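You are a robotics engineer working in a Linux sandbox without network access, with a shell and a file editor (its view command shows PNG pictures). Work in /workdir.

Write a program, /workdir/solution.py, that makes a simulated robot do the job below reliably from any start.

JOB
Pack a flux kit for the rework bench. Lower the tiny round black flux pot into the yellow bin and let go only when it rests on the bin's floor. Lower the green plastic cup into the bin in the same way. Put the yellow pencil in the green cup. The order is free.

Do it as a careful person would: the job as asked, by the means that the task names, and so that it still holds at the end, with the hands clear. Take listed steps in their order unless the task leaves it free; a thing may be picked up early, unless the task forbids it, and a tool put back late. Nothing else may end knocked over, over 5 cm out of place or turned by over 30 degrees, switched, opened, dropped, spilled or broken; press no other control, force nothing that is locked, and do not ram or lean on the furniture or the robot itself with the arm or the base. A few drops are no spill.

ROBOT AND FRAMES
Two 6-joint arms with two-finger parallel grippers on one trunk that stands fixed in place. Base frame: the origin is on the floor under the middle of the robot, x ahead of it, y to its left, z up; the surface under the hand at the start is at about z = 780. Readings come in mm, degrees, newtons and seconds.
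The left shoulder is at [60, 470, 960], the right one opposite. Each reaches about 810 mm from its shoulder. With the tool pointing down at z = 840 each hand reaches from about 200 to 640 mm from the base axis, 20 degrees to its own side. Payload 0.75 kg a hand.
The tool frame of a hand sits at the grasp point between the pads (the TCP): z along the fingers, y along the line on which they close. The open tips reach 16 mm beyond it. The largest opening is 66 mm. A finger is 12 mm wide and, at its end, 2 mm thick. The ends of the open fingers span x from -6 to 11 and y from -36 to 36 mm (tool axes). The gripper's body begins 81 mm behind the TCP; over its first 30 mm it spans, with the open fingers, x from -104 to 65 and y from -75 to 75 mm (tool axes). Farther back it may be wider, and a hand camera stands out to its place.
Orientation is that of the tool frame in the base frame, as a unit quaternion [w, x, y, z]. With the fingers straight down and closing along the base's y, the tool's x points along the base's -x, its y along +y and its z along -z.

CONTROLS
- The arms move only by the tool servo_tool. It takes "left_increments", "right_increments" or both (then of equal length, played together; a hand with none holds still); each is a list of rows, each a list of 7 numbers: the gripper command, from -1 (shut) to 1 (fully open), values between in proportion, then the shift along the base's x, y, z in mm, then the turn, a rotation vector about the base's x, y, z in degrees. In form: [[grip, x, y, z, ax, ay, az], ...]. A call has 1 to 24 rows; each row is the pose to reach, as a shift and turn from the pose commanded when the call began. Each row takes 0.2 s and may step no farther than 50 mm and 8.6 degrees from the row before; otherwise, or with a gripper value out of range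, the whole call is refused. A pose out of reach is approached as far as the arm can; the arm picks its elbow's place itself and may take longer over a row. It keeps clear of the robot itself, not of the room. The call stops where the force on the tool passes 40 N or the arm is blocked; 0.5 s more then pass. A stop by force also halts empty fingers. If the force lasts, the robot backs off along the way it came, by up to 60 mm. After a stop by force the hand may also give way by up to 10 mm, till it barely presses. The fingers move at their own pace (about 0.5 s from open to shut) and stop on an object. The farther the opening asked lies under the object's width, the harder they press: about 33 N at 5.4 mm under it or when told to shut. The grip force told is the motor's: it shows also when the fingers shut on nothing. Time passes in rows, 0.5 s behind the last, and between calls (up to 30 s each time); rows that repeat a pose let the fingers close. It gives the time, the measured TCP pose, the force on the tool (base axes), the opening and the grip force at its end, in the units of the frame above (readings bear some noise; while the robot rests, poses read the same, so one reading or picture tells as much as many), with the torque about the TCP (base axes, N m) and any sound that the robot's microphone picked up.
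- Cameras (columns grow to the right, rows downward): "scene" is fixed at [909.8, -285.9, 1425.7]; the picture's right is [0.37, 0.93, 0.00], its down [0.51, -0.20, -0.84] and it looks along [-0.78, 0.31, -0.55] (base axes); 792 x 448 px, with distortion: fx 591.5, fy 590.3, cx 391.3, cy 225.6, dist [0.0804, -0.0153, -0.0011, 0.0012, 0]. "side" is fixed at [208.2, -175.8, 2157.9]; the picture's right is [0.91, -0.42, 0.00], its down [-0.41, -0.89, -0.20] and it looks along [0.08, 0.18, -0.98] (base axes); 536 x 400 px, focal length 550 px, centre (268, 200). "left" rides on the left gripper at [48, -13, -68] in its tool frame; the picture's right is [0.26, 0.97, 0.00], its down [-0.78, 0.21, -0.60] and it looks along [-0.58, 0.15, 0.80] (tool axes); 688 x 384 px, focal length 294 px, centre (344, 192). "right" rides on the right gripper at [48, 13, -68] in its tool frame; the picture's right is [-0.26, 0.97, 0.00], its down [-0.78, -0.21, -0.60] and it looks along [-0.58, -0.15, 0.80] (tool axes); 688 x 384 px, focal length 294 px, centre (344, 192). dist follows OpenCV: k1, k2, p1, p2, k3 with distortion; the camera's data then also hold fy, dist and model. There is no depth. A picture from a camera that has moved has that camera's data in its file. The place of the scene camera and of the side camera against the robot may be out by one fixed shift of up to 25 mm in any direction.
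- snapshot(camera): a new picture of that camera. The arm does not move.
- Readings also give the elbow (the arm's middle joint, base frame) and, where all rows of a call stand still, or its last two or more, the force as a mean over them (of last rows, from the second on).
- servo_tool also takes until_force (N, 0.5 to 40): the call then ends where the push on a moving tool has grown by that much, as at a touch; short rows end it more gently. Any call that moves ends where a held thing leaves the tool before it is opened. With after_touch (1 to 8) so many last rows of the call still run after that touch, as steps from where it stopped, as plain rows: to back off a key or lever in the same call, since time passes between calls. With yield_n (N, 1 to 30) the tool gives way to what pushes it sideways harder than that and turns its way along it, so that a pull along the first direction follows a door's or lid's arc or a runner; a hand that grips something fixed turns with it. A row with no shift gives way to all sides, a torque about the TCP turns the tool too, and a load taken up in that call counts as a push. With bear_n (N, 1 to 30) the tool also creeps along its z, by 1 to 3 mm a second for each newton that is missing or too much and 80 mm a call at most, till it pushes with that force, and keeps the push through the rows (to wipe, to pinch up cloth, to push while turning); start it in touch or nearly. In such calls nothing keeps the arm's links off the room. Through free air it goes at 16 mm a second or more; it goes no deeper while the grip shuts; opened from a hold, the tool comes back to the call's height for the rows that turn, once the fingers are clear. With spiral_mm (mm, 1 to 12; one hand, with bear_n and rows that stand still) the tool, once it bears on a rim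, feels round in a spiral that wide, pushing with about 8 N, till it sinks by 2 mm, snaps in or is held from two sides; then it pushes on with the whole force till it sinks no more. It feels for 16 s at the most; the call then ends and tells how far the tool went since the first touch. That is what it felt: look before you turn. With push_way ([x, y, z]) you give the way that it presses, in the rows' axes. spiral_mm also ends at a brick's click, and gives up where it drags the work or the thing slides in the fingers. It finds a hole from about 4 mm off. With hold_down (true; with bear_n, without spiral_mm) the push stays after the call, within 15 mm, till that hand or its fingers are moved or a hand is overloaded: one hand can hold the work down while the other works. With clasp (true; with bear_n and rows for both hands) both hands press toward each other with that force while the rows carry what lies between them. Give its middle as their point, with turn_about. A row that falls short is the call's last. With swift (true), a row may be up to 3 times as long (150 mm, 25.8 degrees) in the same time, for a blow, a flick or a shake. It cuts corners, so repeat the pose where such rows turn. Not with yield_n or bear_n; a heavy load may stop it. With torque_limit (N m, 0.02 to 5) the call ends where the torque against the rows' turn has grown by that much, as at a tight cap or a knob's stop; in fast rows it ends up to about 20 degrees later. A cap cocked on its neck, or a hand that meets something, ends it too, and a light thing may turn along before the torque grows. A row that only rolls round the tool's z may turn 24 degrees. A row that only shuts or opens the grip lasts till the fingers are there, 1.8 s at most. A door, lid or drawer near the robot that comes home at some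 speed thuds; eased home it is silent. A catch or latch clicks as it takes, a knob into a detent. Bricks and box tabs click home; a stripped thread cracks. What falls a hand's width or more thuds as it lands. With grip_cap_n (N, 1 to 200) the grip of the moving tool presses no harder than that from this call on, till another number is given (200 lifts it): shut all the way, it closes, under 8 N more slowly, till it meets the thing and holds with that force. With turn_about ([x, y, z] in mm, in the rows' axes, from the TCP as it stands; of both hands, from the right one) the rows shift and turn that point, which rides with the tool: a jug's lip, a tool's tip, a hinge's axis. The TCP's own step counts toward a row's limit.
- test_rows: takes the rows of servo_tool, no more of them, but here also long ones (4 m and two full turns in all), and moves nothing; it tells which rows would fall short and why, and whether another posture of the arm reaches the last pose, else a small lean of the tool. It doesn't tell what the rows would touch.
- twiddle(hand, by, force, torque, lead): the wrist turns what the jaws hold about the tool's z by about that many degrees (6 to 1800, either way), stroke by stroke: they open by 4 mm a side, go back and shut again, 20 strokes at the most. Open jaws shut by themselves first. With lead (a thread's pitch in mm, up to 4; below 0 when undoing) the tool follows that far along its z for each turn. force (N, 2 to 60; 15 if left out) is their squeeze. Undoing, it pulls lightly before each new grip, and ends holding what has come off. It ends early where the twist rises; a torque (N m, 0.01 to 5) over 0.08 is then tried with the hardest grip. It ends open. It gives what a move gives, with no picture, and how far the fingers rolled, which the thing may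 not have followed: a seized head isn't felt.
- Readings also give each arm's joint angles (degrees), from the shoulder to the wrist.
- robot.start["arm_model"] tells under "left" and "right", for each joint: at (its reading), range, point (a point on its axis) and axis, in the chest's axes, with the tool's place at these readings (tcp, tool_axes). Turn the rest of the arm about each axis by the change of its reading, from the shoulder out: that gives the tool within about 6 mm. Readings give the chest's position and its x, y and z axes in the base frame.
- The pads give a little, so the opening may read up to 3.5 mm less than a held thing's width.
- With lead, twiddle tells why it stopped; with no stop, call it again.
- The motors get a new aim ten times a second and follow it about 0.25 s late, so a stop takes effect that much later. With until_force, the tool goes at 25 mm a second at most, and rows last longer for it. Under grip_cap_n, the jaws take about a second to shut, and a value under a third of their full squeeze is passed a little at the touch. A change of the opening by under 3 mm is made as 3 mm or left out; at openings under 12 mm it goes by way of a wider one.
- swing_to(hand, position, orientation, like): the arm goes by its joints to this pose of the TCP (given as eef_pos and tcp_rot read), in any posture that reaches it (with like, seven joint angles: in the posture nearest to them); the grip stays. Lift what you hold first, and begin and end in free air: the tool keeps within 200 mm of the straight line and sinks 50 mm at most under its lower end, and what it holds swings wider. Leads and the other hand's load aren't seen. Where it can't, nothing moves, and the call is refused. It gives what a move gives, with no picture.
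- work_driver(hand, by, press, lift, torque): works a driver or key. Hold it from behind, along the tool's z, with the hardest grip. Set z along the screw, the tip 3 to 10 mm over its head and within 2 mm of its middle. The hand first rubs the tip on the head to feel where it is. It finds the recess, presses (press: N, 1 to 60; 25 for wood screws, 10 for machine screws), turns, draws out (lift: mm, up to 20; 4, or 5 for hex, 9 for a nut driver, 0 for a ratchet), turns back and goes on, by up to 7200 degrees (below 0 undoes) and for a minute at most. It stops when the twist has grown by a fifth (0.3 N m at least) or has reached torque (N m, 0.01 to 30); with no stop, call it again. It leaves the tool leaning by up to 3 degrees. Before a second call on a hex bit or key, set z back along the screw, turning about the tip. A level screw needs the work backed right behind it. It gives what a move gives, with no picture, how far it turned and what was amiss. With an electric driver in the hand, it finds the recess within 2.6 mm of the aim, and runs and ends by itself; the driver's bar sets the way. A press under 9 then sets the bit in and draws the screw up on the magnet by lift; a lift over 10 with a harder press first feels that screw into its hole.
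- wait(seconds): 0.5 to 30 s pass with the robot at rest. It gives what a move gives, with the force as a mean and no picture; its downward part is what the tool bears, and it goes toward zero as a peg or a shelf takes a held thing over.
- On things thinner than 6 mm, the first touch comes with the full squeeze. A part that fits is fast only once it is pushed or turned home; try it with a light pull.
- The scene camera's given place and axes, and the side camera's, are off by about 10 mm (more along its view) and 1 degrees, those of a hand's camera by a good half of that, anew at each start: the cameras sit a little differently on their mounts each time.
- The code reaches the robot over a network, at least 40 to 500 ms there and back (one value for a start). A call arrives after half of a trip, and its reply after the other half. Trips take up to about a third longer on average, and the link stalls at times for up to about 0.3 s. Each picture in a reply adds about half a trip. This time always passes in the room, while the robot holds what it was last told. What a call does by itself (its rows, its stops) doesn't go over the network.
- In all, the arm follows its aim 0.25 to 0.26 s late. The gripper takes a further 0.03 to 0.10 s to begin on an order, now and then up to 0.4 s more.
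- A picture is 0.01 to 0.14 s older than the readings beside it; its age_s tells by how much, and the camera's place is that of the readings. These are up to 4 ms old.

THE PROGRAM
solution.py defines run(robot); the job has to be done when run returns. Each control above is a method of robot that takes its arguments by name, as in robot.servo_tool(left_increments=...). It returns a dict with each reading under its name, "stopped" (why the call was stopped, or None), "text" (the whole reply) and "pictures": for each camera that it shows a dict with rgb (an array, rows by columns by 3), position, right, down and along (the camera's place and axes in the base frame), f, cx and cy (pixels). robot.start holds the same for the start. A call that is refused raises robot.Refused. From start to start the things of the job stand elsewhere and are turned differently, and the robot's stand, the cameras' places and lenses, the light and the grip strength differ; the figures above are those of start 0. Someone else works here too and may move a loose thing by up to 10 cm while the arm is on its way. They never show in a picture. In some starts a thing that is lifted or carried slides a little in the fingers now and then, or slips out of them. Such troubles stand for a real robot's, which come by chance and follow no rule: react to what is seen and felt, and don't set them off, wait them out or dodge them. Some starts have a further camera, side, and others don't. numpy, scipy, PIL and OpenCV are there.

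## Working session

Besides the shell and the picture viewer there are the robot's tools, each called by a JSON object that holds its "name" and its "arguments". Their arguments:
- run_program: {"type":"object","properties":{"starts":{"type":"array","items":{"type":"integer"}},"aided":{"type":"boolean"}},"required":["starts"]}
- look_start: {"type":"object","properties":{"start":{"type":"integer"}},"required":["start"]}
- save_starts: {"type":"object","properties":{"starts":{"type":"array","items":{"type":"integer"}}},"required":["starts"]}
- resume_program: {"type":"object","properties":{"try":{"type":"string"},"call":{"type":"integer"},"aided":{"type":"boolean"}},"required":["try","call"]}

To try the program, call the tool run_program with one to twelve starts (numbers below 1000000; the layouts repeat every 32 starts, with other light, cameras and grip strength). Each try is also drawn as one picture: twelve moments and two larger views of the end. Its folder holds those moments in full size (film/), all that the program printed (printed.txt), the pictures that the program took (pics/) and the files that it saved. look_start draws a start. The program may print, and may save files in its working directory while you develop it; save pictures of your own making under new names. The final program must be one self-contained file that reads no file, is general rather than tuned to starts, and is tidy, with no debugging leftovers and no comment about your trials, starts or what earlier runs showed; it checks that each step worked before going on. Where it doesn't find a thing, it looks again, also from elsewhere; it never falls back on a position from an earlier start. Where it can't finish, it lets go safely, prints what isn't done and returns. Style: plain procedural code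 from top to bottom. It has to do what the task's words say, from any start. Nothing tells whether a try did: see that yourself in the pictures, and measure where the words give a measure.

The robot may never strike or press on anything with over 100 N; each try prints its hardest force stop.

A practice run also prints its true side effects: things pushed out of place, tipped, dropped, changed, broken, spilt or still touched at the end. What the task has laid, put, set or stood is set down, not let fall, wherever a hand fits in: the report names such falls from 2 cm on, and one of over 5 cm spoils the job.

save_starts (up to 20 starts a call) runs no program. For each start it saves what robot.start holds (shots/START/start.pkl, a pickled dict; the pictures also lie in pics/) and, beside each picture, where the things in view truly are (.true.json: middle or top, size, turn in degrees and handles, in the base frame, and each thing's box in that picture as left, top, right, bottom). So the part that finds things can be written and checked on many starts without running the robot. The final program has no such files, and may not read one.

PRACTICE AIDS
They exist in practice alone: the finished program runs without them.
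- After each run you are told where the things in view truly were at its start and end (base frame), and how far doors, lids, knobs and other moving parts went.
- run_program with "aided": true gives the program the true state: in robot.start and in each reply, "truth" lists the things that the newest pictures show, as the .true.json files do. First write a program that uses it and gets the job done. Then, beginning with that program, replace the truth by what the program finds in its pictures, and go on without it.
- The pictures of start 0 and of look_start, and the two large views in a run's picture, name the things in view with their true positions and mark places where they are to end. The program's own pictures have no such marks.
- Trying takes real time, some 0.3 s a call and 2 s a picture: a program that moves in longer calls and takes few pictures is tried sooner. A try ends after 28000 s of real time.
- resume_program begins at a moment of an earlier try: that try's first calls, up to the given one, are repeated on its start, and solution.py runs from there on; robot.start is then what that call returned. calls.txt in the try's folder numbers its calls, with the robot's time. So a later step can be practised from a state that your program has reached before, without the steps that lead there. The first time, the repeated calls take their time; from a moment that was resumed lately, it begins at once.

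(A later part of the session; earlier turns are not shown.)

```bash
cd /workdir && cat src/b_cam.py && cat src/c_see.py
```

```text
# ---------------------------------------------------------------- hand cameras and self-calibration

# Cross-sections of a finger: z along the tool, its span in x, inner and outer face from the pad plane.
FINGER = np.array([[16, -2, 8.5, 0, 2], [10, -4, 10, 0, 4], [3, -6.5, 11.5, 0.5, 7], [-3, -8.5, 13, 1, 9.5],
                   [-10, -11, 15, 1, 13], [-18, -15, 18, 1, 18], [-26, -20, 22, 2, 23], [-34, -24, 26, 2, 27],
                   [-46, -29, 29, 3, 29], [-60, -25, 25, 3, 28], [-72, -20, 20, 3, 27]])
# Points on the outline of a fingertip as its camera sees it: x, distance from the pad plane, z.
TIP_OUTLINE = np.array([[x, -0.25, 16] for x in (0.3, 3.3, 6.3)]
                       + [[-1.73 - 0.324 * k, -0.25 + 0.085 * k, 16 - k] for k in (2, 6, 10, 14)]
                       + [[8.28 + 0.217 * k, 0.89 + 0.39 * k, 16 - k] for k in (2, 6, 10, 14)])


def finger_corners(gap, side):
    return np.array([[x, side * (gap / 2 + y), z] for z, x0, x1, y0, y1 in FINGER
                     for x in (x0, x1) for y in (y0, y1)])


def seated(rotation, position, mount):
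    return rotation @ Rotation.from_rotvec(mount[:3], degrees=True).as_matrix(), position + rotation @ mount[3:]


def camera_pose(view, calibration=None):
    """True pose of the camera of a view; its columns are the picture's right, down and along."""
    arm = arms[view["hand"]]
    offsets, mount = calibration or (arm["offsets"], arm["mount"])
    return seated(*corrected(view["hand"], view["joints"], *view["told"], offsets), mount)


def project(view, points):
    """Pixels of base-frame points, and their depths."""
    rotation, position = view["pose"]
    local = (points - position) @ rotation
    return local[..., :2] / np.maximum(local[..., 2:], 5.0) * view["f"] + view["centre"], local[..., 2]


def sample(image, pixels, mode="nearest"):
    return map_coordinates(image, np.moveaxis(pixels, -1, 0)[::-1], order=1, mode=mode)


def outline_mask(view, points, grow=0):
    """Pixels covered by the convex hull of base-frame points."""
    mask = np.zeros(view["rgb"].shape[:2], np.uint8)
    pixels, depth = project(view, points)
    if (depth > 5).any():
        hull = cv2.convexHull(np.round(np.clip(pixels, -6000, 6000) * 8).astype(np.int32))
        cv2.fillConvexPoly(mask, hull, 1, shift=3)
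    if grow:
        mask = cv2.dilate(mask, cv2.getStructuringElement(cv2.MORPH_ELLIPSE, (2 * grow + 1,) * 2))
    return mask > 0


def place_view(view, margin=7):
    """Works out where a view was taken from and which of its pixels the fingers leave free."""
    hand = view["hand"]
    view["pose"] = camera_pose(view)
    view["tool"] = rotation, position = corrected(hand, view["joints"], *view["read"], arms[hand]["offsets"])
    left, right = (outline_mask(view, position + finger_corners(view["gap"], side) @ rotation.T, margin)
                   for side in (-1, 1))
    view["free"] = ~(left | right)


def make_view(hand, picture):
    view = {"hand": hand, "rgb": np.asarray(picture["rgb"], np.uint8), "f": picture["f"],
            "centre": np.array([picture["cx"], picture["cy"]]) - 0.5,
            "told": (np.array([picture["right"], picture["down"], picture["along"]]).T,
                     np.array(picture["position"])),
            "joints": read_joints(hand), "read": read_pose(hand), "gap": finger_gap(hand)}
    place_view(view)
    return view


def match_views(group):
    """Rows of (view, other view, x, y, other x, other y): sight lines to one spot, in camera axes."""
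    sift, matcher = cv2.SIFT_create(1500, contrastThreshold=0.012), cv2.BFMatcher()
    spots = []
    for view in group:
        free = cv2.erode(view["free"].astype(np.uint8), np.ones((25, 25), np.uint8))
        keys, notes = sift.detectAndCompute(cv2.cvtColor(view["rgb"], cv2.COLOR_RGB2GRAY), free)
        pixels = np.array([key.pt for key in keys]).reshape(-1, 2) - 0.25
        spots.append(((pixels - view["centre"]) / view["f"], notes))
    rows = [np.zeros((0, 6))]
    for (i, (here, notes)), (j, (there, others)) in itertools.combinations(enumerate(spots), 2):
        if min(len(here), len(there)) < 12:
            continue
        pairs = np.array([(best.queryIdx, best.trainIdx) for best, second in matcher.knnMatch(notes, others, k=2)
                          if best.distance < 0.75 * second.distance])
        if len(pairs) < 12:
            continue
        a, b = here[pairs[:, 0]], there[pairs[:, 1]]
        _, fits = cv2.findEssentialMat(a, b, np.eye(3), cv2.RANSAC, 0.999, 1.2 / group[i]["f"])
        if fits is not None and fits.sum() >= 10:
            rows.append(np.c_[np.tile([i, j], (len(a), 1)), a, b][fits.ravel() > 0])
    return np.vstack(rows)


def finger_outline(group):
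    """Signed distance in pixels from the outline of the fingers, which are dark in all views."""
    red = np.percentile([view["rgb"][..., 0] for view in group], 70, axis=0)
    dark = (red < np.percentile(red, [25, 60]).mean()).astype(np.uint8)
    outside, inside = (cv2.distanceTransform(mask, cv2.DIST_L2, 5) for mask in (1 - dark, dark))
    return cv2.GaussianBlur(outside - inside, (0, 0), 0.8)


def softened(errors, scale):
    """Errors whose squares grow only slowly beyond the scale, so that outliers count little."""
    return np.sign(errors) * scale * np.sqrt(np.log1p((errors / scale) ** 2))


def calibrate(views):
    """Fits the joints' zero offsets and the cameras' seats so that the sight lines of all views meet,
    meet on the table where they show it, and the fingertips appear where they are seen.
    Returns the number of matches that bear this out."""
    groups = [[view for view in views if view["hand"] == hand] for hand in HANDS]
    matches = match_views(groups[0] + groups[1])
    if len(matches) < 60:
        return 0
    which = matches[:, :2].astype(int).T
    sights = unit(np.stack([np.c_[matches[:, k:k + 2], np.ones(len(matches))] for k in (2, 4)]))
    stacks = [{"hand": hand, "joints": np.array([view["joints"] for view in group]),
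               "told": [np.array([view["told"][k] for view in group]) for k in (0, 1)]}
              for hand, group in zip(HANDS, groups)]
    outlines = [finger_outline(group) for group in groups]
    spread = np.r_[np.tile([2, 0.5, 0.5, 3, 3, 3, 0.4, 0.4, 0.4, 5, 5, 5], 2), 0.5]

    def misses(x):
        poses = [camera_pose(stack, (y[:6], y[6:])) for stack, y in zip(stacks, x[:24].reshape(2, 12))]
        rotation, position = (np.concatenate(part) for part in zip(*poses))
        (a, b), (p, q) = np.einsum("knij,knj->kni", rotation[which], sights), position[which]
        normal = np.cross(a, b)
        square = np.maximum((normal ** 2).sum(1), 1e-6)
        s, t = ((np.cross(q - p, d) * normal).sum(1) / square for d in (b, a))
        pixel = np.maximum(np.hypot(s, t), 150.0) / views[0]["f"]
        height = (p + s[:, None] * a + q + t[:, None] * b)[:, 2] / 2 - TABLE - x[24]
        return ((q - p) * normal).sum(1) / np.sqrt(square) / pixel, height, np.sqrt(square) / pixel

    def tip_misses(view, outline, mount):
        tips = np.vstack([(TIP_OUTLINE + [0, view["gap"] / 2, 0]) * [1, side, 1] for side in (-1, 1)])
        seat = dict(view, pose=seated(*view["told"], mount))
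        return sample(outline, project(seat, view["read"][1] + tips @ view["read"][0].T)[0])

    def residuals(x, flat, scale):
        miss, height, weight = misses(x)
        tips = [tip_misses(group[0], outline, y[6:])
                for group, outline, y in zip(groups, outlines, x[:24].reshape(2, 12))]
        return np.r_[softened(np.r_[miss, (height * weight)[flat]], scale),
                     2 * softened(np.concatenate(tips), 2 * scale), 2 * x / spread]

    x, flat = np.zeros(25), np.zeros(len(matches), bool)
    for scale, band in ((8, 0), (2, 0), (0.8, 8), (0.6, 3), (0.6, 2), (0.6, 0)):
        x = least_squares(residuals, x, args=(flat, scale), x_scale=spread, ftol=1e-5, max_nfev=25).x
        miss, height, weight = misses(x)
        near = (abs(miss) < 1.5) & (weight > 0.1)
        if band and near.any():
            levels = np.arange(-band, band + 0.1, 0.5) if band > 3 else np.zeros(1)
            level = max(levels, key=lambda z: (abs(height[near] - z) < 2.0).sum())
            flat = near & (abs(height - level) < min(band, 3))
    for hand, y in zip(HANDS, x[:24].reshape(2, 12)):
        arms[hand]["offsets"], arms[hand]["mount"] = y[:6], y[6:]
    for view in views:
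        place_view(view)
    return int((abs(miss) < 1).sum())


# ---------------------------------------------------------------- the things and how they are found

# Walls of the bin in its own frame (x0, x1, y0, y1, z0, z1); its low front lies towards -y.
BIN_BOXES = np.array([[-73.5, 73.5, -116, 116, 0, 3], [-73.5, -70, -116, 116, 0, 125], [70, 73.5, -116, 116, 0, 125],
                      [-73.5, 73.5, 112, 116, 0, 125], [-73.5, 73.5, 100, 116, 110, 125],
                      [-73.5, 73.5, -116, -112, 0, 65], [-73.5, -60, -116, -112, 0, 125],
                      [60, 73.5, -116, -112, 0, 125]], float)
BIN_FLOOR = TABLE + 4
CUP_HEIGHT, CUP_TOP, CUP_FOOT, CUP_FLOOR = 105.0, 34.5, 25.0, 3.0
POT_HEIGHT, POT_RADIUS = 18.0, 10.5
PENCIL_LENGTH, PENCIL_RADIUS = 83.0, 3.7
MAP = np.array([[150.0, -640.0], [760.0, 640.0]])     # the part of the table that the hands work over


def circle(radius, z, count=24):
    return radius * heading(np.arange(count) * 360 / count) + z * UP


SHAPES = {"bin": [np.array(list(itertools.product(*box.reshape(3, 2)))) for box in BIN_BOXES],
          "cup": [np.vstack([circle(CUP_FOOT, 0), circle(CUP_TOP, CUP_HEIGHT, 40)])],
          "pot": [np.vstack([circle(POT_RADIUS - 0.8, 0), circle(POT_RADIUS, POT_HEIGHT)])],
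          "pencil": [np.vstack([circle(radius, x, 6) for radius, x in ((PENCIL_RADIUS, -PENCIL_LENGTH / 2),
                               (PENCIL_RADIUS, PENCIL_LENGTH / 2 - 7), (1.5, PENCIL_LENGTH / 2))])[:, ::-1]
                     + PENCIL_RADIUS * UP]}


def placed(points, place):
    """Points of a thing's own frame in the base frame; a place is (x, y, z of its foot, yaw)."""
    return points @ turn("z", place[3]).T + place[:3]


def local(points, place):
    return (points - place[:3]) @ turn("z", place[3])


def tints(view):
    """Per pixel, how much it looks like each thing: for the bin and the cup from -1 (no) to 1 (yes)."""
    if "tints" not in view:
        red, green, blue = np.moveaxis(cv2.GaussianBlur(view["rgb"].astype(np.float32), (0, 0), 0.7), -1, 0)
        ruddy, sunny = np.log((red + 4) / (green + 4)), np.log((green + 4) / (blue + 4))
        cup = np.clip(np.minimum.reduce([(0.12 * sunny - ruddy) / 0.15, (sunny + 0.05) / 0.1, (120 - green) / 20,
                                         (90 - red) / 20]), -1, 1)
        cup[(cup < 0) & (red < 30)] *= 0.2
        yellow = np.minimum.reduce([(sunny - 1.95 * ruddy - 0.27) / 0.15, (ruddy + 0.15) / 0.1, (red - 40) / 10])
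        view["tints"] = {"bin": np.clip(yellow, -1, 1) * (cup < 0), "cup": cup,
                         "warm": np.log((red + 20) / (blue + 20)), "light": np.log(green + 12),
                         "yellow": np.log(np.maximum(green - blue, 0) + 12)}
    return view["tints"]


def unhidden(view, things):
    """The pixels of a view that neither the fingers nor the given things cover."""
    free = view["free"].copy()
    for name in things:
        if name in world:
            free &= ~outline_mask(view, placed(np.vstack(SHAPES[name]), world[name]), 3)
    return free


def table_grid(low, high, z, pitch):
    x, y = np.meshgrid(np.arange(low[0], high[0], pitch), np.arange(low[1], high[1], pitch), indexing="ij")
    return np.dstack([x, y, np.full(x.shape, z)])


def laid_flat(view, image, free, grid):
    """An image as seen from straight above on a grid, and a weight: 0 where unseen, more where seen from near."""
    pixels, depth = project(view, grid)
    pixels = pixels.astype(np.float32)
    seen = cv2.remap(free.astype(np.float32), pixels, None, cv2.INTER_LINEAR) > 0.99
    sight = view["pose"][1] - grid
    distance = np.linalg.norm(sight, axis=-1)
    weight = seen * (depth > 20) * np.clip(sight[..., 2] / distance, 0, 1) ** 2 * 250 / np.maximum(distance, 150)
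    return cv2.remap(image, pixels, None, cv2.INTER_LINEAR, borderMode=cv2.BORDER_REPLICATE), weight


def blur(image, sigma):
    return cv2.GaussianBlur(image.astype(np.float32), (0, 0), sigma)


def coverage(name, place, scenes):
    """How much of a thing's colour its outline at a place takes in, and how much of that outline is in sight."""
    parts = [placed(part, place) for part in SHAPES[name]]
    found = seen = 0.0
    for view, tint, free in scenes:
        mask = np.zeros(tint.shape, np.uint8)
        for part in parts:
            mask |= outline_mask(view, part)
        found += cv2.mean(tint, mask)[0] * cv2.countNonZero(mask)
        seen += cv2.countNonZero(mask & free)
    return found, seen


def scene_of(name, view):
    """A view with a thing's tint in it; the pot and the pencil are told from what lies round their last place."""
    tint, free = tints(view), view["free"]
    if name in ("bin", "cup"):
        image, free = tint[name], free & ((tint["bin"] <= 0) | (name == "bin"))
    else:
        near = outline_mask(view, placed(SHAPES[name][0], world[name]), 45) & free
        near = near if near.any() else free
        if name == "pot":
            image = 2 - 4 * tint["warm"] / max(np.percentile(tint["warm"][near], 75), 0.25)
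            image = np.minimum(image, (np.percentile(tint["light"][near], 75) + 0.5 - tint["light"]) / 0.2)
        else:
            image = (tint["yellow"] - np.median(tint["yellow"][near]) - 0.3) / 0.15
    return view, (np.clip(image, -1, 1) * free).astype(np.float32), free.astype(np.uint8)


def fit_outline(name, place, scenes, step):
    """Moves a place until the thing's outline covers its colour best in all views."""
    free = [0, 1, 3] if name in ("bin", "pencil") else [0, 1]

    def shifted(x):
        return place + x @ np.eye(4)[free]

    simplex = np.vstack([np.zeros(len(free)), step * np.diag([1, 1, 0.5][:len(free)])])
    best = minimize(lambda x: -coverage(name, shifted(x), scenes)[0], simplex[0], method="Nelder-Mead",
                    options={"initial_simplex": simplex, "xatol": step / 30, "fatol": np.inf, "maxfev": 150})
    return shifted(best.x)


def find_vessel(name, group, low, high, foot=TABLE):
    """The place of the bin or the cup within a rectangle of the table, or None."""
    scenes = [scene_of(name, view) for view in group]
    size = {"bin": 40.0, "cup": 10.0}[name]
    total, weights = 0.0, 0.2
    for height in (30, 60, 90):
        grid = table_grid(np.array(low) - 3 * size, np.array(high) + 3 * size, foot + height, 4.0)
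        for view, tint, free in scenes:
            flat, weight = laid_flat(view, tint, free, grid)
            total, weights = total + flat * weight, weights + weight
    votes = blur(total / weights, size / 4)
    x, y = grid[np.unravel_index(votes.argmax(), votes.shape)][:2]
    seeds = [np.array([x, y, foot, yaw]) for yaw in (range(0, 360, 15) if name == "bin" else [0])]
    if name in world:
        seeds.append(np.r_[world[name][:2], foot, world[name][3]])
    place = fit_outline(name, max(seeds, key=lambda seed: coverage(name, seed, scenes)[0]), scenes, 15.0)
    if name == "bin":
        place = max((place, place + [0, 0, 0, 180]), key=lambda seed: coverage(name, seed, scenes)[0])
    place = fit_outline(name, place, scenes, 4.0)
    found, seen = coverage(name, place, scenes)
    state["debug"] = (found / max(seen, 1), seen)
    return place if seen > 1500 and found > 0.45 * seen else None


def silhouette(view, points):
    """Spots along the outline of a convex thing in a view, and the directions across it in the picture."""
    pixels = project(view, points)[0]
    corners = cv2.convexHull(pixels.astype(np.float32), returnPoints=False).ravel()
    spots, across = [], []
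    for a, b in zip(corners, np.roll(corners, 1)):
        side = pixels[b] - pixels[a]
        shares = (np.arange(count := int(min(np.linalg.norm(side), 600) / 3) + 1)[:, None] + 0.5) / count
        spots.append(points[a] + shares * (points[b] - points[a]))
        across.append(np.tile(unit(side[::-1] * [1, -1]), (count, 1)))
    return np.vstack(spots), np.vstack(across)


def edge_strength(view, spots, across, width):
    """How sharply the colour changes across outlines, from 0 to 1."""
    pixels = project(view, spots)[0]
    light, warm = (sample(image, pixels + width * across) - sample(image, pixels - width * across)
                   for image in (tints(view)["light"], tints(view)["warm"]))
    seen = sample(view["free"].astype(np.float32), pixels, "constant")
    return (np.tanh(np.hypot(light, 2 * warm) / 0.4) * seen).sum(-1) / (seen.sum(-1) + 10)


def fit_edges(name, place, view):
    """Shifts a place by up to a centimetre so that the thing's outline lies on the edges in a close view.
    Returns None where no sharp outline with the thing's colour in it is there."""
    for step, reach, width in ((1.0, 10, 3.0), (0.3, 5, 1.5)):
        spots, across = silhouette(view, placed(SHAPES[name][0], place))
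        shifts = step * np.array(list(itertools.product(*[range(-reach, reach + 1)] * 2, [0])))
        strength = edge_strength(view, spots + shifts[:, None], across, width)
        place = place + np.r_[shifts[strength.argmax()], 0]
    found, seen = coverage(name, place, [scene_of(name, view)])
    state["debug"] = strength.max(), found / max(seen, 1), place - world[name]
    return place if strength.max() > 0.45 and found > -0.2 * seen else None


def bin_has_moved(view):
    """Whether much more yellow lies within the bin's outline at another place than at its last one."""
    scenes = [(view, np.maximum(tint, 0), free) for _, tint, free in [scene_of("bin", view)]]
    before = coverage("bin", world["bin"], scenes)[0]
    after = coverage("bin", fit_outline("bin", world["bin"], scenes, 30.0), scenes)[0]
    state["debug"] = before, after
    return after > 1.07 * before + 100


def pencil_in_cup(view):
    """Whether something of the pencil's colour shows within the cup's rim."""
    rim = placed(circle(CUP_TOP - 4, CUP_HEIGHT), world["cup"])
    opening = outline_mask(view, rim) & view["free"]
    state["debug"] = (tints(view)["warm"][opening] > 0.5).mean(), np.percentile(tints(view)["warm"][opening], [50, 90, 97])
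    return opening.any() and (tints(view)["warm"][opening] > 0.5).mean() > 0.015


def standing_out(tint, rank, group, grid, hidden_by):
    """Top views of how a tint differs from its percentile nearby, of that percentile, and of the views' weight."""
    total, around, weights = 0.0, 0.0, 1e-3
    for view in group:
        flat, weight = laid_flat(view, tints(view)[tint], unhidden(view, hidden_by), grid)
        coarse, seen = flat[3::7, 3::7], weight[3::7, 3::7] > 0
        if seen.any():
            filled = np.where(seen, coarse, blur(coarse * seen, 4) / np.maximum(blur(seen, 4), 1e-4))
            ground = cv2.resize(percentile_filter(filled, rank, size=11), flat.shape[::-1])
            total, around, weights = total + (flat - ground) * weight, around + ground * weight, weights + weight
    return tuple(np.broadcast_to(image, grid.shape[:2]) for image in (total / weights, around / weights, weights))


def blobs(image, level, grid):
    """For each patch above a level: its middle, the direction, length and width of its extent, and its mask."""
    count, labels, stats, _ = cv2.connectedComponentsWithStats((image > level).astype(np.uint8))
    for label in range(1, count):
        if 120 < stats[label, cv2.CC_STAT_AREA] < 1500:
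            points = grid[labels == label][:, :2]
            middle = points.mean(0)
            axes = np.linalg.svd(points - middle, full_matrices=False)[2]
            low, high = np.percentile((points - middle) @ axes.T, [0.5, 99.5], axis=0)
            yield middle + (low[0] + high[0]) / 2 * axes[0], axes[0], *(high - low + 1), labels == label


def find_pot(group, low, high, foot=TABLE, hidden_by=("bin", "cup")):
    """The place of the pot: a small, dark, colourless spot with the table's or the bin's colour round it."""
    grid = table_grid(low, high, foot + POT_HEIGHT / 2, 1.0)
    warm, around, weights = standing_out("warm", 70, group, grid, hidden_by)
    light = standing_out("light", 50, group, grid, hidden_by)[0]
    grey = np.clip(-warm / np.maximum(around, 0.25), -1, 1)
    best, place = 0.3, None
    state["debug"] = []
    for middle, _, length, width, mask in blobs(blur(grey, 1.0), 0.4, grid):
        distance = np.linalg.norm(grid[..., :2] - middle, axis=-1)
        ring = (distance > 19) & (distance < 26) & (weights > 0.05)
        if 16 < width < 27 and length < 40 and ring.sum() > 450 and light[mask].mean() < 0.05:
            score = (grey[distance < 8].mean() - np.percentile(abs(grey[ring]), 65) - 0.01 * (length - width)
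                     - 3 * max(0.4 - around[ring].mean(), 0))
            state["debug"].append((middle.round(), round(length), round(width), round(score, 2), round(light[mask].mean(),2), round(around[ring].mean(),2)))
            if score > best:
                best, place = score, np.r_[middle, foot, 0]
    return place


def find_pencil(group, low, high, foot=TABLE, hidden_by=("bin", "cup")):
    """The place of the pencil, a light yellow stripe of its size; the yaw leads from its blunt end to its point."""
    grid = table_grid(low, high, foot + PENCIL_RADIUS, 1.0)
    yellow = standing_out("yellow", 50, group, grid, hidden_by)[0]
    light = standing_out("light", 50, group, grid, hidden_by)[0]
    best, place = 0.3, None
    state["debug"] = []
    for middle, way, length, width, mask in blobs(blur(yellow, 0.8), 0.33, grid):
        ring = (cv2.dilate(mask.astype(np.uint8), np.ones((21, 21), np.uint8)) > 0) & (blur(mask, 2) < 0.02)
        if abs(length - PENCIL_LENGTH) < 12 and 4 < width < 13 and light[mask].mean() > 0.15:
            score = yellow[mask].mean() - abs(yellow[ring]).mean()
            along = (grid[mask][:, :2] - middle) @ way
            ends = [yellow[mask][sign * along > length / 2 - 8].sum() for sign in (1, -1)]
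            way = way if ends[0] < ends[1] else -way
            state["debug"].append((middle.round(), round(length), round(width), round(score, 2), round(min(ends)/max(ends),2)))
            if score > best:
                best, place = score, np.r_[middle, foot, np.degrees(np.arctan2(way[1], way[0]))]
    return place


def map_clutter(group):
    """Distances over the table from whatever else lies on it; the wider such a thing, the higher it is taken to be."""
    grid = table_grid(*MAP, TABLE, 4.0)
    flats = [laid_flat(view, np.dstack([tints(view)["warm"], tints(view)["light"]]), unhidden(view, ("bin", "cup")),
                       grid) for view in group]
    colours, weights = (np.array(part) for part in zip(*flats))
    warm, light = np.median(colours[(weights > 0.1) & (abs(grid[..., 0] - 400) < 100)], axis=0)
    wood = (colours[..., 0] > 0.6 * warm) & (colours[..., 1] < light + 0.4)
    other = (weights * wood).sum(0) < 0.22 * weights.sum(0)
    for name, reach in (("pot", (22, 22)), ("pencil", (55, 14))):
        if name in world:
            other &= (abs(local(grid, world[name])[..., :2]) > reach).any(-1)
    other = cv2.morphologyEx(other.astype(np.uint8), cv2.MORPH_CLOSE, np.ones((3, 3), np.uint8))
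    other = cv2.medianBlur(other, 3)
    state["clutter"] = []
    for height, core in ((22, 1), (62, 9)):
        mask = cv2.erode(other, np.ones((core, core), np.uint8))
        outside, inside = (cv2.distanceTransform(part, cv2.DIST_L2, 5) for part in (1 - mask, mask))
        state["clutter"].append((TABLE + height, 4 * np.clip(outside - inside, -50, 50)))
```

```bash
cd /workdir && cat src/d_plan.py && cat src/e_move.py
```

```text
# ---------------------------------------------------------------- choosing poses

SAFE = TABLE + 160        # whatever stays above this clears all things on the near part of the table
OPEN = {"pot": 46.0, "pencil": 34.0, "cup": 36.0}       # finger gaps for going round each thing
LOOSE = {"pot": 36.0, "pencil": 15.0, "cup": 24.0}      # and for letting it go
PAD_X = 3.2               # middle of the pads along the tool's x
# Boxes of the gripper's body in the tool frame: rail, its top plate, motor, camera housing and its lower corner.
BODY = [(-17, 17, -75, 75, -97, -70), (-30, 30, -35, 35, -97, -90), (-40, 12, -16, 16, -130, -84),
        (-113, -62, -22, 22, -137, -113), (-108, -92, -22, 22, -113, -94)]


def hand_points(hand, gap):
    """Points on the fingers, and points on the rest of the hand, in the tool frame."""
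    body = [np.array(list(itertools.product(*(np.linspace(a, b, int((b - a) / 30) + 2)
                                              for a, b in np.reshape(box, (3, 2)))))) for box in BODY]
    ball = unit(np.array([p for p in itertools.product((-1.0, 0, 1), repeat=3) if any(p)]))
    body.append([53, 14 if hand == "right" else -14, -77] + 14 * ball)
    body += [circle(42, z, 10) for z in (-130, -170, -210, -240)]
    return np.vstack([finger_corners(gap, side) for side in (-1, 1)]), np.vstack(body)


def beside_or_above(sideways, upward):
    """Distance from an upright prism, given the distances from its outline and from its top."""
    return np.hypot(np.maximum(sideways, 0), np.maximum(upward, 0)) + np.minimum(np.maximum(sideways, upward), 0)


def clearance(points, into=None, around=()):
    """Distance of points from the robot's stand and from the things that they are to go around or into.
    All of these count as solid from their top down, so the way straight up from a clear point is clear too."""
    x, y, z = np.moveaxis(points, -1, 0)
    gaps = [beside_or_above(x - 195, z - 840), beside_or_above(np.hypot(x - 60, abs(y) - 470) - 100, z - 1020)]
    for name in {into, *around} & set(world):
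        u, v, w = np.moveaxis(local(points, world[name]), -1, 0)
        if name == "bin":
            sideways = (np.minimum.reduce([70 - abs(u), v + 112, 100 - v]) if name == into
                        else beside_or_above(abs(u) - 75, abs(v) - 118))
            gaps.append(beside_or_above(sideways, w - 125))
        elif name == "cup":
            inner = np.interp(w, [0, CUP_HEIGHT], [CUP_FOOT, CUP_TOP]) - 2
            gaps.append(beside_or_above(inner - np.hypot(u, v) if name == into else np.hypot(u, v) - CUP_TOP,
                                        w - CUP_HEIGHT))
        else:
            gaps.append(beside_or_above(np.hypot(u, v) - POT_RADIUS, w - POT_HEIGHT))
    return np.minimum.reduce(gaps)


def clutter_clearance(points):
    cells = ((points[..., :2] - MAP[0]) / 4)[..., ::-1]
    return np.minimum.reduce([beside_or_above(sample(image, cells), points[..., 2] - top)
                              for top, image in state["clutter"]])


def raised(rotations, positions, points):
    """Poses lifted as far as needed for the given tool-frame points to stay above the safe height."""
    lowest = positions[..., 2] + (rotations[..., 2, :] @ points.T).min(-1)
    return positions + np.maximum(SAFE - lowest, 0)[..., None] * UP


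def within_reach(hand, rotations, positions):
    """Poses drawn in towards the shoulder, at the same height, where the arm would be nearly straight."""
    arm = arms[hand]
    wrist = positions - arm["hand"] * rotations[..., 2] - arm["shoulder"]
    most = np.sqrt(np.maximum((arm["upper"] + arm["fore"] - 16) ** 2 - wrist[..., 2:] ** 2, 0))
    level = wrist * [1, 1, 0]
    return positions - unit(level) * np.maximum(np.linalg.norm(level, axis=-1, keepdims=True) - most, 0)


def rate_poses(hand, rotations, positions, gap, load=NOTHING, carried=NOTHING, wanted=18.0, **obstacles):
    """Scores poses by their clearance, up to the wanted one, and by the arm's room to its limits.
    Poses that touch something, or that the arm can't reach from above, score minus infinity."""
    fingers, body = hand_points(hand, gap)
    points = np.vstack([body, fingers, load])
    above = raised(rotations, positions, np.vstack([points, carried]))
    drawn_in = within_reach(hand, rotations, above)
    room = np.minimum(inverse(hand, rotations, positions)[1],
                      inverse(hand, rotations, drawn_in)[1] + 6 - 0.2 * np.linalg.norm(above - drawn_in, axis=1))
    scores = np.full(len(room), -np.inf)
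    fit = np.flatnonzero(room > 8)
    for some in np.array_split(fit, len(fit) // 1000 + 1):
        spots = positions[some, None] + points @ np.swapaxes(rotations[some], 1, 2)
        free = np.minimum(clearance(spots, **obstacles).min(1), 2 * (spots[:, :len(body), 2].min(1) - TABLE - 4))
        scores[some] = np.where(free > 0.2 * wanted, 20 * np.minimum(free / wanted, 1) + 0.01 * free
                                + 0.5 * np.minimum(room[some], 14) + 0.02 * room[some], -np.inf)
        if "into" not in obstacles:
            scores[some] += 0.8 * np.minimum(clutter_clearance(spots).min(1) - 14, 0)
    return scores


def combinations(*ranges):
    return [axis.ravel() for axis in np.meshgrid(*ranges, indexing="ij")]


def best_of(hand, rotations, positions, scores):
    """The best of the scored poses as (score, rotation, position), leaving out those that proved to be blocked."""
    for blocked_hand, rotation, position in state["blocked"]:
        alike = (np.linalg.norm(positions - position, axis=1) < 25) & ((rotations * rotation).sum((1, 2)) > 2.9)
        scores = np.where(alike & (blocked_hand == hand), -np.inf, scores)
    best = scores.argmax()
    return scores[best], rotations[best], positions[best]


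def pinch_point(rotations, height, tip_gap):
    """The point on the pads' middle line that is at a height over the table when the tips are tip_gap over it."""
    up = rotations[..., 2, :]
    corner = np.minimum(up[..., 0] * FINGER[0, 1], up[..., 0] * FINGER[0, 2]) + up[..., 2] * FINGER[0, 0]
    depth = (corner + height - tip_gap - up[..., 0] * PAD_X) / up[..., 2]
    return np.stack([np.full(depth.shape, PAD_X), np.zeros(depth.shape), depth], -1)


def tcp_for(rotations, point, target):
    """Where the TCP has to be for a point of the tool frame to lie on a target."""
    return target - np.einsum("...ij,...j->...i", rotations, np.broadcast_to(point, rotations.shape[:-1]))


def in_bin(name):
    return name in world and all(abs(local(world[name][:3], world["bin"])[:2]) < (70, 112))


def free_spots(least_x):
    """Spots of the table to put something down on for a while, no nearer to its edge than the thing has stood."""
    x, y = combinations(np.arange(least_x, 560, 20.0), np.arange(-440, 441, 20.0))
    spots = np.c_[x, y, np.full(len(x), TABLE)]
    return spots[np.minimum(clearance(spots, around=("bin", "cup", "pot")), clutter_clearance(spots)) > 55]


def pot_pinch(yaw, pitch, feet):
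    rotations = facing(yaw, pitch)
    return rotations, tcp_for(rotations, pinch_point(rotations, 14, 8.5), feet + 14 * UP)


def plan_pot_pick(hand, pitch):
    poses = pot_pinch(np.arange(0, 360, 5), pitch, world["pot"][:3])
    obstacles = {"into": "bin", "around": ("cup",)} if in_bin("pot") else {"around": ("bin", "cup")}
    return best_of(hand, *poses, rate_poses(hand, *poses, OPEN["pot"], **obstacles))


def plan_pot_set(hand, pitch):
    """Where to set the pot down in the bin: away from where the cup will best go."""
    yaw, u, v = combinations(np.arange(0, 360, 10), np.arange(-48, 49, 4.0), np.arange(-36, 25, 10.0))
    feet = placed(np.c_[u, v, np.full(len(u), BIN_FLOOR - TABLE)], world["bin"])
    poses = pot_pinch(world["bin"][3] + yaw, pitch, feet)
    scores = rate_poses(hand, *poses, OPEN["pot"], into="bin", around=("cup",) * in_bin("cup"))
    return best_of(hand, *poses, scores + 0.01 * (np.linalg.norm(feet - arms["left"]["shoulder"], axis=1) - 650))


def pencil_pinch(way, pitch, spots):
    """Poses with the tips on the table at spots under the pencil, the hand leaning back from the given way."""
    rotations = facing(way + 180 * (pitch > 0), pitch)
    corner = np.stack(np.broadcast_arrays(np.interp(pitch, [-15, 15], FINGER[0, [2, 1]]), 0, FINGER[0, 0]), -1)
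    return rotations, tcp_for(rotations, corner, spots)


def plan_pencil_pick(hand):
    """A grip near one end with the hand leaning along the pencil, so that it can be stood nearly upright.
    The more the hand leans, and the nearer the end it holds, the deeper the pencil reaches into the cup."""
    by_point, pitch = combinations([0, 1], [-50, -45, -40, 35, 40])
    way = world["pencil"][3] + 180 * by_point
    spots = world["pencil"][:3] - heading(way) * (PENCIL_LENGTH / 2 - 10 - 2 * by_point)[:, None]
    poses = pencil_pinch(way, pitch, spots)
    scores = rate_poses(hand, *poses, OPEN["pencil"], wanted=14, around=("bin", "cup"))
    return best_of(hand, *poses, scores + 0.4 * (abs(pitch) - 50) - 3 * by_point)


def plan_pencil_move(hand):
    """Poses to take the pencil by its middle and to lay it where the leaning grip has room."""
    spots = free_spots(min(place[0] for place in world.values()) + 40)
    ways, spot = combinations(np.arange(0, 360, 20), np.argsort(np.linalg.norm(spots - world["pencil"][:3], axis=1))[:60])
    spots = spots[spot]
    later = rate_poses(hand, *pencil_pinch(ways, -50, spots - 32 * heading(ways)), OPEN["pencil"], wanted=18,
                       around=("bin", "cup")) - 0.01 * np.linalg.norm(spots - world["pencil"][:3], axis=1)
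    plans = []
    for flip, pitch in itertools.product((0, 180), (0, -15, -30)):
        takes = pencil_pinch(world["pencil"][3:] + flip, pitch, world["pencil"][:3])
        lays = pencil_pinch(ways + flip, pitch, spots)
        take = best_of(hand, *takes, rate_poses(hand, *takes, OPEN["pencil"], wanted=14, around=("bin", "cup")))
        lay = best_of(hand, *lays, (rate_poses(hand, *lays, OPEN["pencil"], around=("bin", "cup")) + later) / 2)
        plans.append((min(take[0], lay[0]) + 0.05 * pitch, take[1:], lay[1:]))
    return max(plans, key=lambda plan: plan[0])


def pencil_load(ends):
    return np.vstack([end + circle(PENCIL_RADIUS, 0, 6) for end in ends])


def plan_pencil_set(hand, ends):
    """A pose that stands the pencil, whose ends are given in the tool frame, as deep in the cup as the fingers fit."""
    yaw, lean, aside, drop = combinations(np.arange(0, 360, 15), [12, 16, 20, 24, 28], [10, 14, 18, 22],
                                          np.arange(2, 30, 3.0))
    span = ends[1] - ends[0]
    side = np.sign(-span[0])
    rotations = facing(yaw, np.degrees(np.arctan2(-span[0], span[2])) - side * lean)
    ahead = side * (np.linalg.norm(span) * np.sin(np.radians(lean)) - aside)
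    spots = world["cup"][:3] + heading(yaw) * ahead[:, None] + (CUP_FLOOR + drop)[:, None] * UP
    positions = tcp_for(rotations, ends[1], spots)
    scores = rate_poses(hand, rotations, positions, LOOSE["pencil"], pencil_load(ends), wanted=6, into="cup",
                        around=("bin",) * (not in_bin("cup")))
    return best_of(hand, rotations, positions, scores - 0.8 * drop)


def rim_pinch(yaw, pitch, side, feet):
    """Poses that pinch the wall of a cup standing at the given feet, square to the wall and just under its rim."""
    slope = np.degrees(np.arctan2(CUP_TOP - CUP_FOOT, CUP_HEIGHT))
    rotations = turn("z", yaw) @ turn("x", -side * slope) @ facing(0, pitch)
    spots = feet + heading(yaw + 90) * side * (CUP_TOP - 2) + (CUP_HEIGHT - 10) * UP
    return rotations, tcp_for(rotations, pinch_point(rotations, 12, 0), spots)


def cup_load(pitch, side):
    rotation, position = rim_pinch(0.0, pitch, side, np.zeros(3))
    return (SHAPES["cup"][0] - position) @ rotation


def plan_cup_pick(hand, pitch, side):
    poses = rim_pinch(np.arange(0, 360, 10), pitch, side, world["cup"][:3])
    obstacles = {"into": "bin"} if in_bin("cup") else {"around": ("bin",)}
    return best_of(hand, *poses, rate_poses(hand, *poses, OPEN["cup"], carried=cup_load(pitch, side), **obstacles))


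def plan_cup_set(hand, pitch, side):
    yaw, u, v = combinations(np.arange(0, 360, 15), np.arange(-20, 21, 10.0), np.arange(-60, 51, 10.0))
    feet = placed(np.c_[u, v, np.full(len(u), BIN_FLOOR - TABLE)], world["bin"])
    poses = rim_pinch(yaw, pitch, side, feet)
    scores = rate_poses(hand, *poses, LOOSE["cup"], cup_load(pitch, side), wanted=24, into="bin",
                        around=("pot",) * in_bin("pot"))
    if in_bin("pot"):
        scores[np.linalg.norm(feet - world["pot"][:3], axis=1) < CUP_FOOT + POT_RADIUS] = -np.inf
    return best_of(hand, *poses, scores)


def plan_cup_move(hand, pitch, side):
    """Where to stand the cup on the table so that the other hand can take it from there."""
    spots = free_spots(min(place[0] for place in world.values()) + 20)
    far = np.linalg.norm(spots - arms[other_hand(hand)]["shoulder"], axis=1)
    yaw, spot = combinations(np.arange(0, 360, 30), np.argsort(far)[:200])
    poses = rim_pinch(yaw, pitch, side, spots[spot])
    scores = rate_poses(hand, *poses, OPEN["cup"], cup_load(pitch, side), wanted=28, around=("bin",))
    return best_of(hand, *poses, scores - 0.1 * np.maximum(far[spot] - 540, 0))


def plan_look(hand, target, earlier):
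    """A pose from which the hand's camera sees a spot from above, from another side than in the earlier views."""
    yaw, pitch = combinations(np.arange(0, 360, 15), [-30, -15, 0, 15])
    rotations = facing(yaw, pitch)
    camera = np.array([48.0, 13 if hand == "right" else -13, -68])
    sight = rotations @ unit(np.array([-0.3, -0.008 * camera[1], 1.0]))
    eyes = target - sight * ((SAFE + 110 + 25 * (len(earlier) % 3) - target[2]) / -sight[:, 2])[:, None]
    positions = tcp_for(rotations, camera, eyes)
    scores = rate_poses(hand, rotations, positions, MAX_GAP, around=("bin", "cup")) - 25 * (1 + sight[:, 2])
    if "bin" in world and (abs(local(target, world["bin"])[:2]) > (75, 118)).any():
        ray = target - sight[:, None] * np.linspace(25, 160, 10)[:, None]
        scores += 0.5 * np.minimum(clearance(ray, around=("bin",)).min(1) - 25, 0)
    for view in earlier:
        scores -= 8 * np.maximum(rotations[:, :2, 0] @ view["tool"][0][:2, 0], 0)
    return best_of(hand, rotations, positions, scores)


# ---------------------------------------------------------------- moving

HELD = {"pot": (14.0, 24.0), "pencil": (3.0, 9.5), "cup": (0.7, 12.0)}      # finger gaps that each thing leaves


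def play(hand, steps):
    """One call with rows of shifts and turns. Returns whether it ran to its end."""
    rows = np.c_[np.full(len(steps), arms[hand]["grip"]), steps]
    try:
        state["reply"] = state["robot"].servo_tool(**{hand + "_increments": np.round(rows, 3).tolist()})
    except state["robot"].Refused:
        return False
    return not state["reply"]["stopped"]


def servo(hand, rotations, positions):
    """Leads the tool through true poses. The rows count from where it is read to be, which makes up for its sag."""
    rotation, position = forward(hand, inverse(hand, rotations, positions)[0] - arms[hand]["offsets"])
    now_rotation, now_position = read_pose(hand)
    turns = Rotation.from_matrix(rotation @ now_rotation.T).as_rotvec(degrees=True)
    return play(hand, np.c_[position - now_position, turns])


def set_gap(hand, *gaps):
    """Moves the fingers to each of the gaps in turn."""
    for gap in gaps:
        arms[hand]["grip"] = 2 * gap / MAX_GAP - 1
        play(hand, np.zeros((2, 6)))


def has_lost(hand):
    """Whether the fingers are no longer held apart by the thing that the hand should hold."""
    name = arms[hand]["holds"]
    return name is not None and not HELD[name][0] < finger_gap(hand) < HELD[name][1]


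def overhead(hand, rotations, positions):
    """Poses lifted so that the hand and its load pass over the things on the table."""
    points = np.vstack([*hand_points(hand, MAX_GAP), arms[hand]["load"]])
    return within_reach(hand, rotations, raised(rotations, positions, points))


def path(hand, start, goal, pace, high):
    """Row poses on the line between two poses. The tool turns the way its joints allow, about the upright if it can."""
    share = np.linspace(0, 1, 161)[:, None]
    first, last = inverse(hand, *start)[0], inverse(hand, *goal)[0]
    by_joints = forward(hand, first + share * (last - first))[0]
    swing = np.degrees(np.unwrap(np.arctan2(by_joints[:, 1, 1], by_joints[:, 0, 1])))
    rest = Rotation.from_matrix(start[0].T @ turn("z", swing[0] - swing[-1]) @ goal[0]).as_rotvec()
    upright = turn("z", share[:, 0] * (swing[-1] - swing[0])) @ start[0] @ Rotation.from_rotvec(share * rest).as_matrix()
    for rotations in (upright, by_joints):
        positions = (overhead if high else within_reach)(hand, rotations, start[1] + share * (goal[1] - start[1]))
        positions += np.maximum(1 - 10 * share, 0) * (start[1] - positions[0])
        room = inverse(hand, rotations, positions)[1]
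        if room.min() > min(room[0], room[-1], 4) - 2:
            break
    turned = Rotation.from_matrix(rotations[1:] @ np.swapaxes(rotations[:-1], 1, 2)).magnitude()
    shifted = np.linalg.norm(np.diff(positions, axis=0), axis=1)
    rows = np.r_[0, np.cumsum(np.maximum(shifted / pace, np.degrees(turned) / (pace / 5.5)) + 1e-6)]
    picks = np.searchsorted(rows, np.linspace(0, rows[-1], int(np.ceil(rows[-1])) + 1)[1:] - 1e-9)
    return rotations[picks], positions[picks]


def glide(hand, rotation, position, pace=30.0, high=False):
    """Moves to a pose by pace mm a row. Returns whether nothing stopped it."""
    for _ in range(8):
        rotations, positions = path(hand, tool_pose(hand), (rotation, position), pace, high)
        if len(positions) <= 24:
            return servo(hand, rotations, positions)
        if not servo(hand, rotations[:20], positions[:20]):
            break
    return False


def rise(hand):
    """Goes straight up till the hand and its load are clear of all things."""
    rotation, position = tool_pose(hand)
    above = overhead(hand, rotation, position)
    for _ in range(3):
        if tool_pose(hand)[1][2] < above[2] - 8:
            glide(hand, rotation, above + 12 * UP, 20.0)


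def travel(hand, rotation, position):
    """Goes up, and then over to above a pose. Returns False where it is stopped twice or loses its load."""
    for pace in (25.0 if arms[hand]["holds"] else 30.0, 15.0):
        rise(hand)
        if has_lost(hand):
            break
        if glide(hand, rotation, overhead(hand, rotation, position), pace, True):
            return not has_lost(hand)
    return False


def upward_force(hand):
    return state["reply"][hand + "_contact_force"][2]


def lower(hand, rotation, position, height):
    """Goes down to a height over a pose in ever shorter stages, each of which corrects the one before.
    Returns False where something is in the way."""
    for stage in [h for h in (150, 125, 100, 80, 60, 45, 30, 18, 10, 4) if h > height + 2] + [height] * 3:
        goal = position + stage * UP
        if tool_pose(hand)[1][2] - goal[2] > (1.5 if stage < 15 else 5):
            free = glide(hand, rotation, goal, float(np.clip(stage / 4, 5, 15)))
            if has_lost(hand):
                return False
            if not free or (tool_pose(hand)[1][2] - goal[2] > 3 and upward_force(hand) > 15):
                state["blocked"].append((hand, rotation, position))
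                return False
    return True


def touch_down(hand, depth, firmness):
    """Sinks in small steps till something bears the hand, which then lags and feels a push, and eases off again."""
    top, force = tool_pose(hand)[1][2], upward_force(hand)
    for steps in range(1, int(depth / 1.5) + 3):
        if not play(hand, [[0, 0, -1.5, 0, 0, 0]]):
            break
        lag = 1.5 * steps - (top - tool_pose(hand)[1][2])
        if lag > firmness / 3 and upward_force(hand) - force + lag > firmness:
            play(hand, [[0, 0, lag + 4, 0, 0, 0]])
            return True
    return False


def look(hand):
    """Takes a picture with a hand's camera once the arm has come to rest."""
    state["reply"] = state["robot"].wait(seconds=0.5)
    return make_view(hand, state["robot"].snapshot(camera=hand)["pictures"][hand])


def mirrored(hand, x, y, z, yaw, pitch, roll):
    """A pose given for the right hand, or its mirror image for the left."""
    side = 1 if hand == "right" else -1
    return facing(side * yaw, pitch, side * roll), np.array([x, side * y, z], float)


PARK = (280, -470, 1120, 80, -35, 0)      # out of the other arm's way, with the bin in sight
SURVEY = [(250, -380, 1050, 0, 22, 0), (420, -380, 1060, 25, 18, -15), (330, -330, 1000, 80, -8, 0),
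          (470, -230, 1040, 115, 5, 10), (330, -60, 1030, 40, -18, 0), (280, -130, 1080, 0, 10, 0),
          (400, -130, 1030, -35, 12, 12), (300, -250, 1000, -55, -15, -5), (270, -270, 1010, 10, -22, 10)]


def park(hand):
    rotation, position = mirrored(hand, *PARK)
    if np.linalg.norm(tool_pose(hand)[1] - position) > 40:
        travel(hand, tool_pose(hand)[0] if arms[hand]["holds"] else rotation, position)


def survey():
    """Each hand in turn pictures its half of the table from many sides. Returns these views."""
    views = []
    for hand in HANDS:
        park(other_hand(hand))
        for pose in SURVEY:
            travel(hand, *mirrored(hand, *pose))
            views.append(look(hand))
    return views
```

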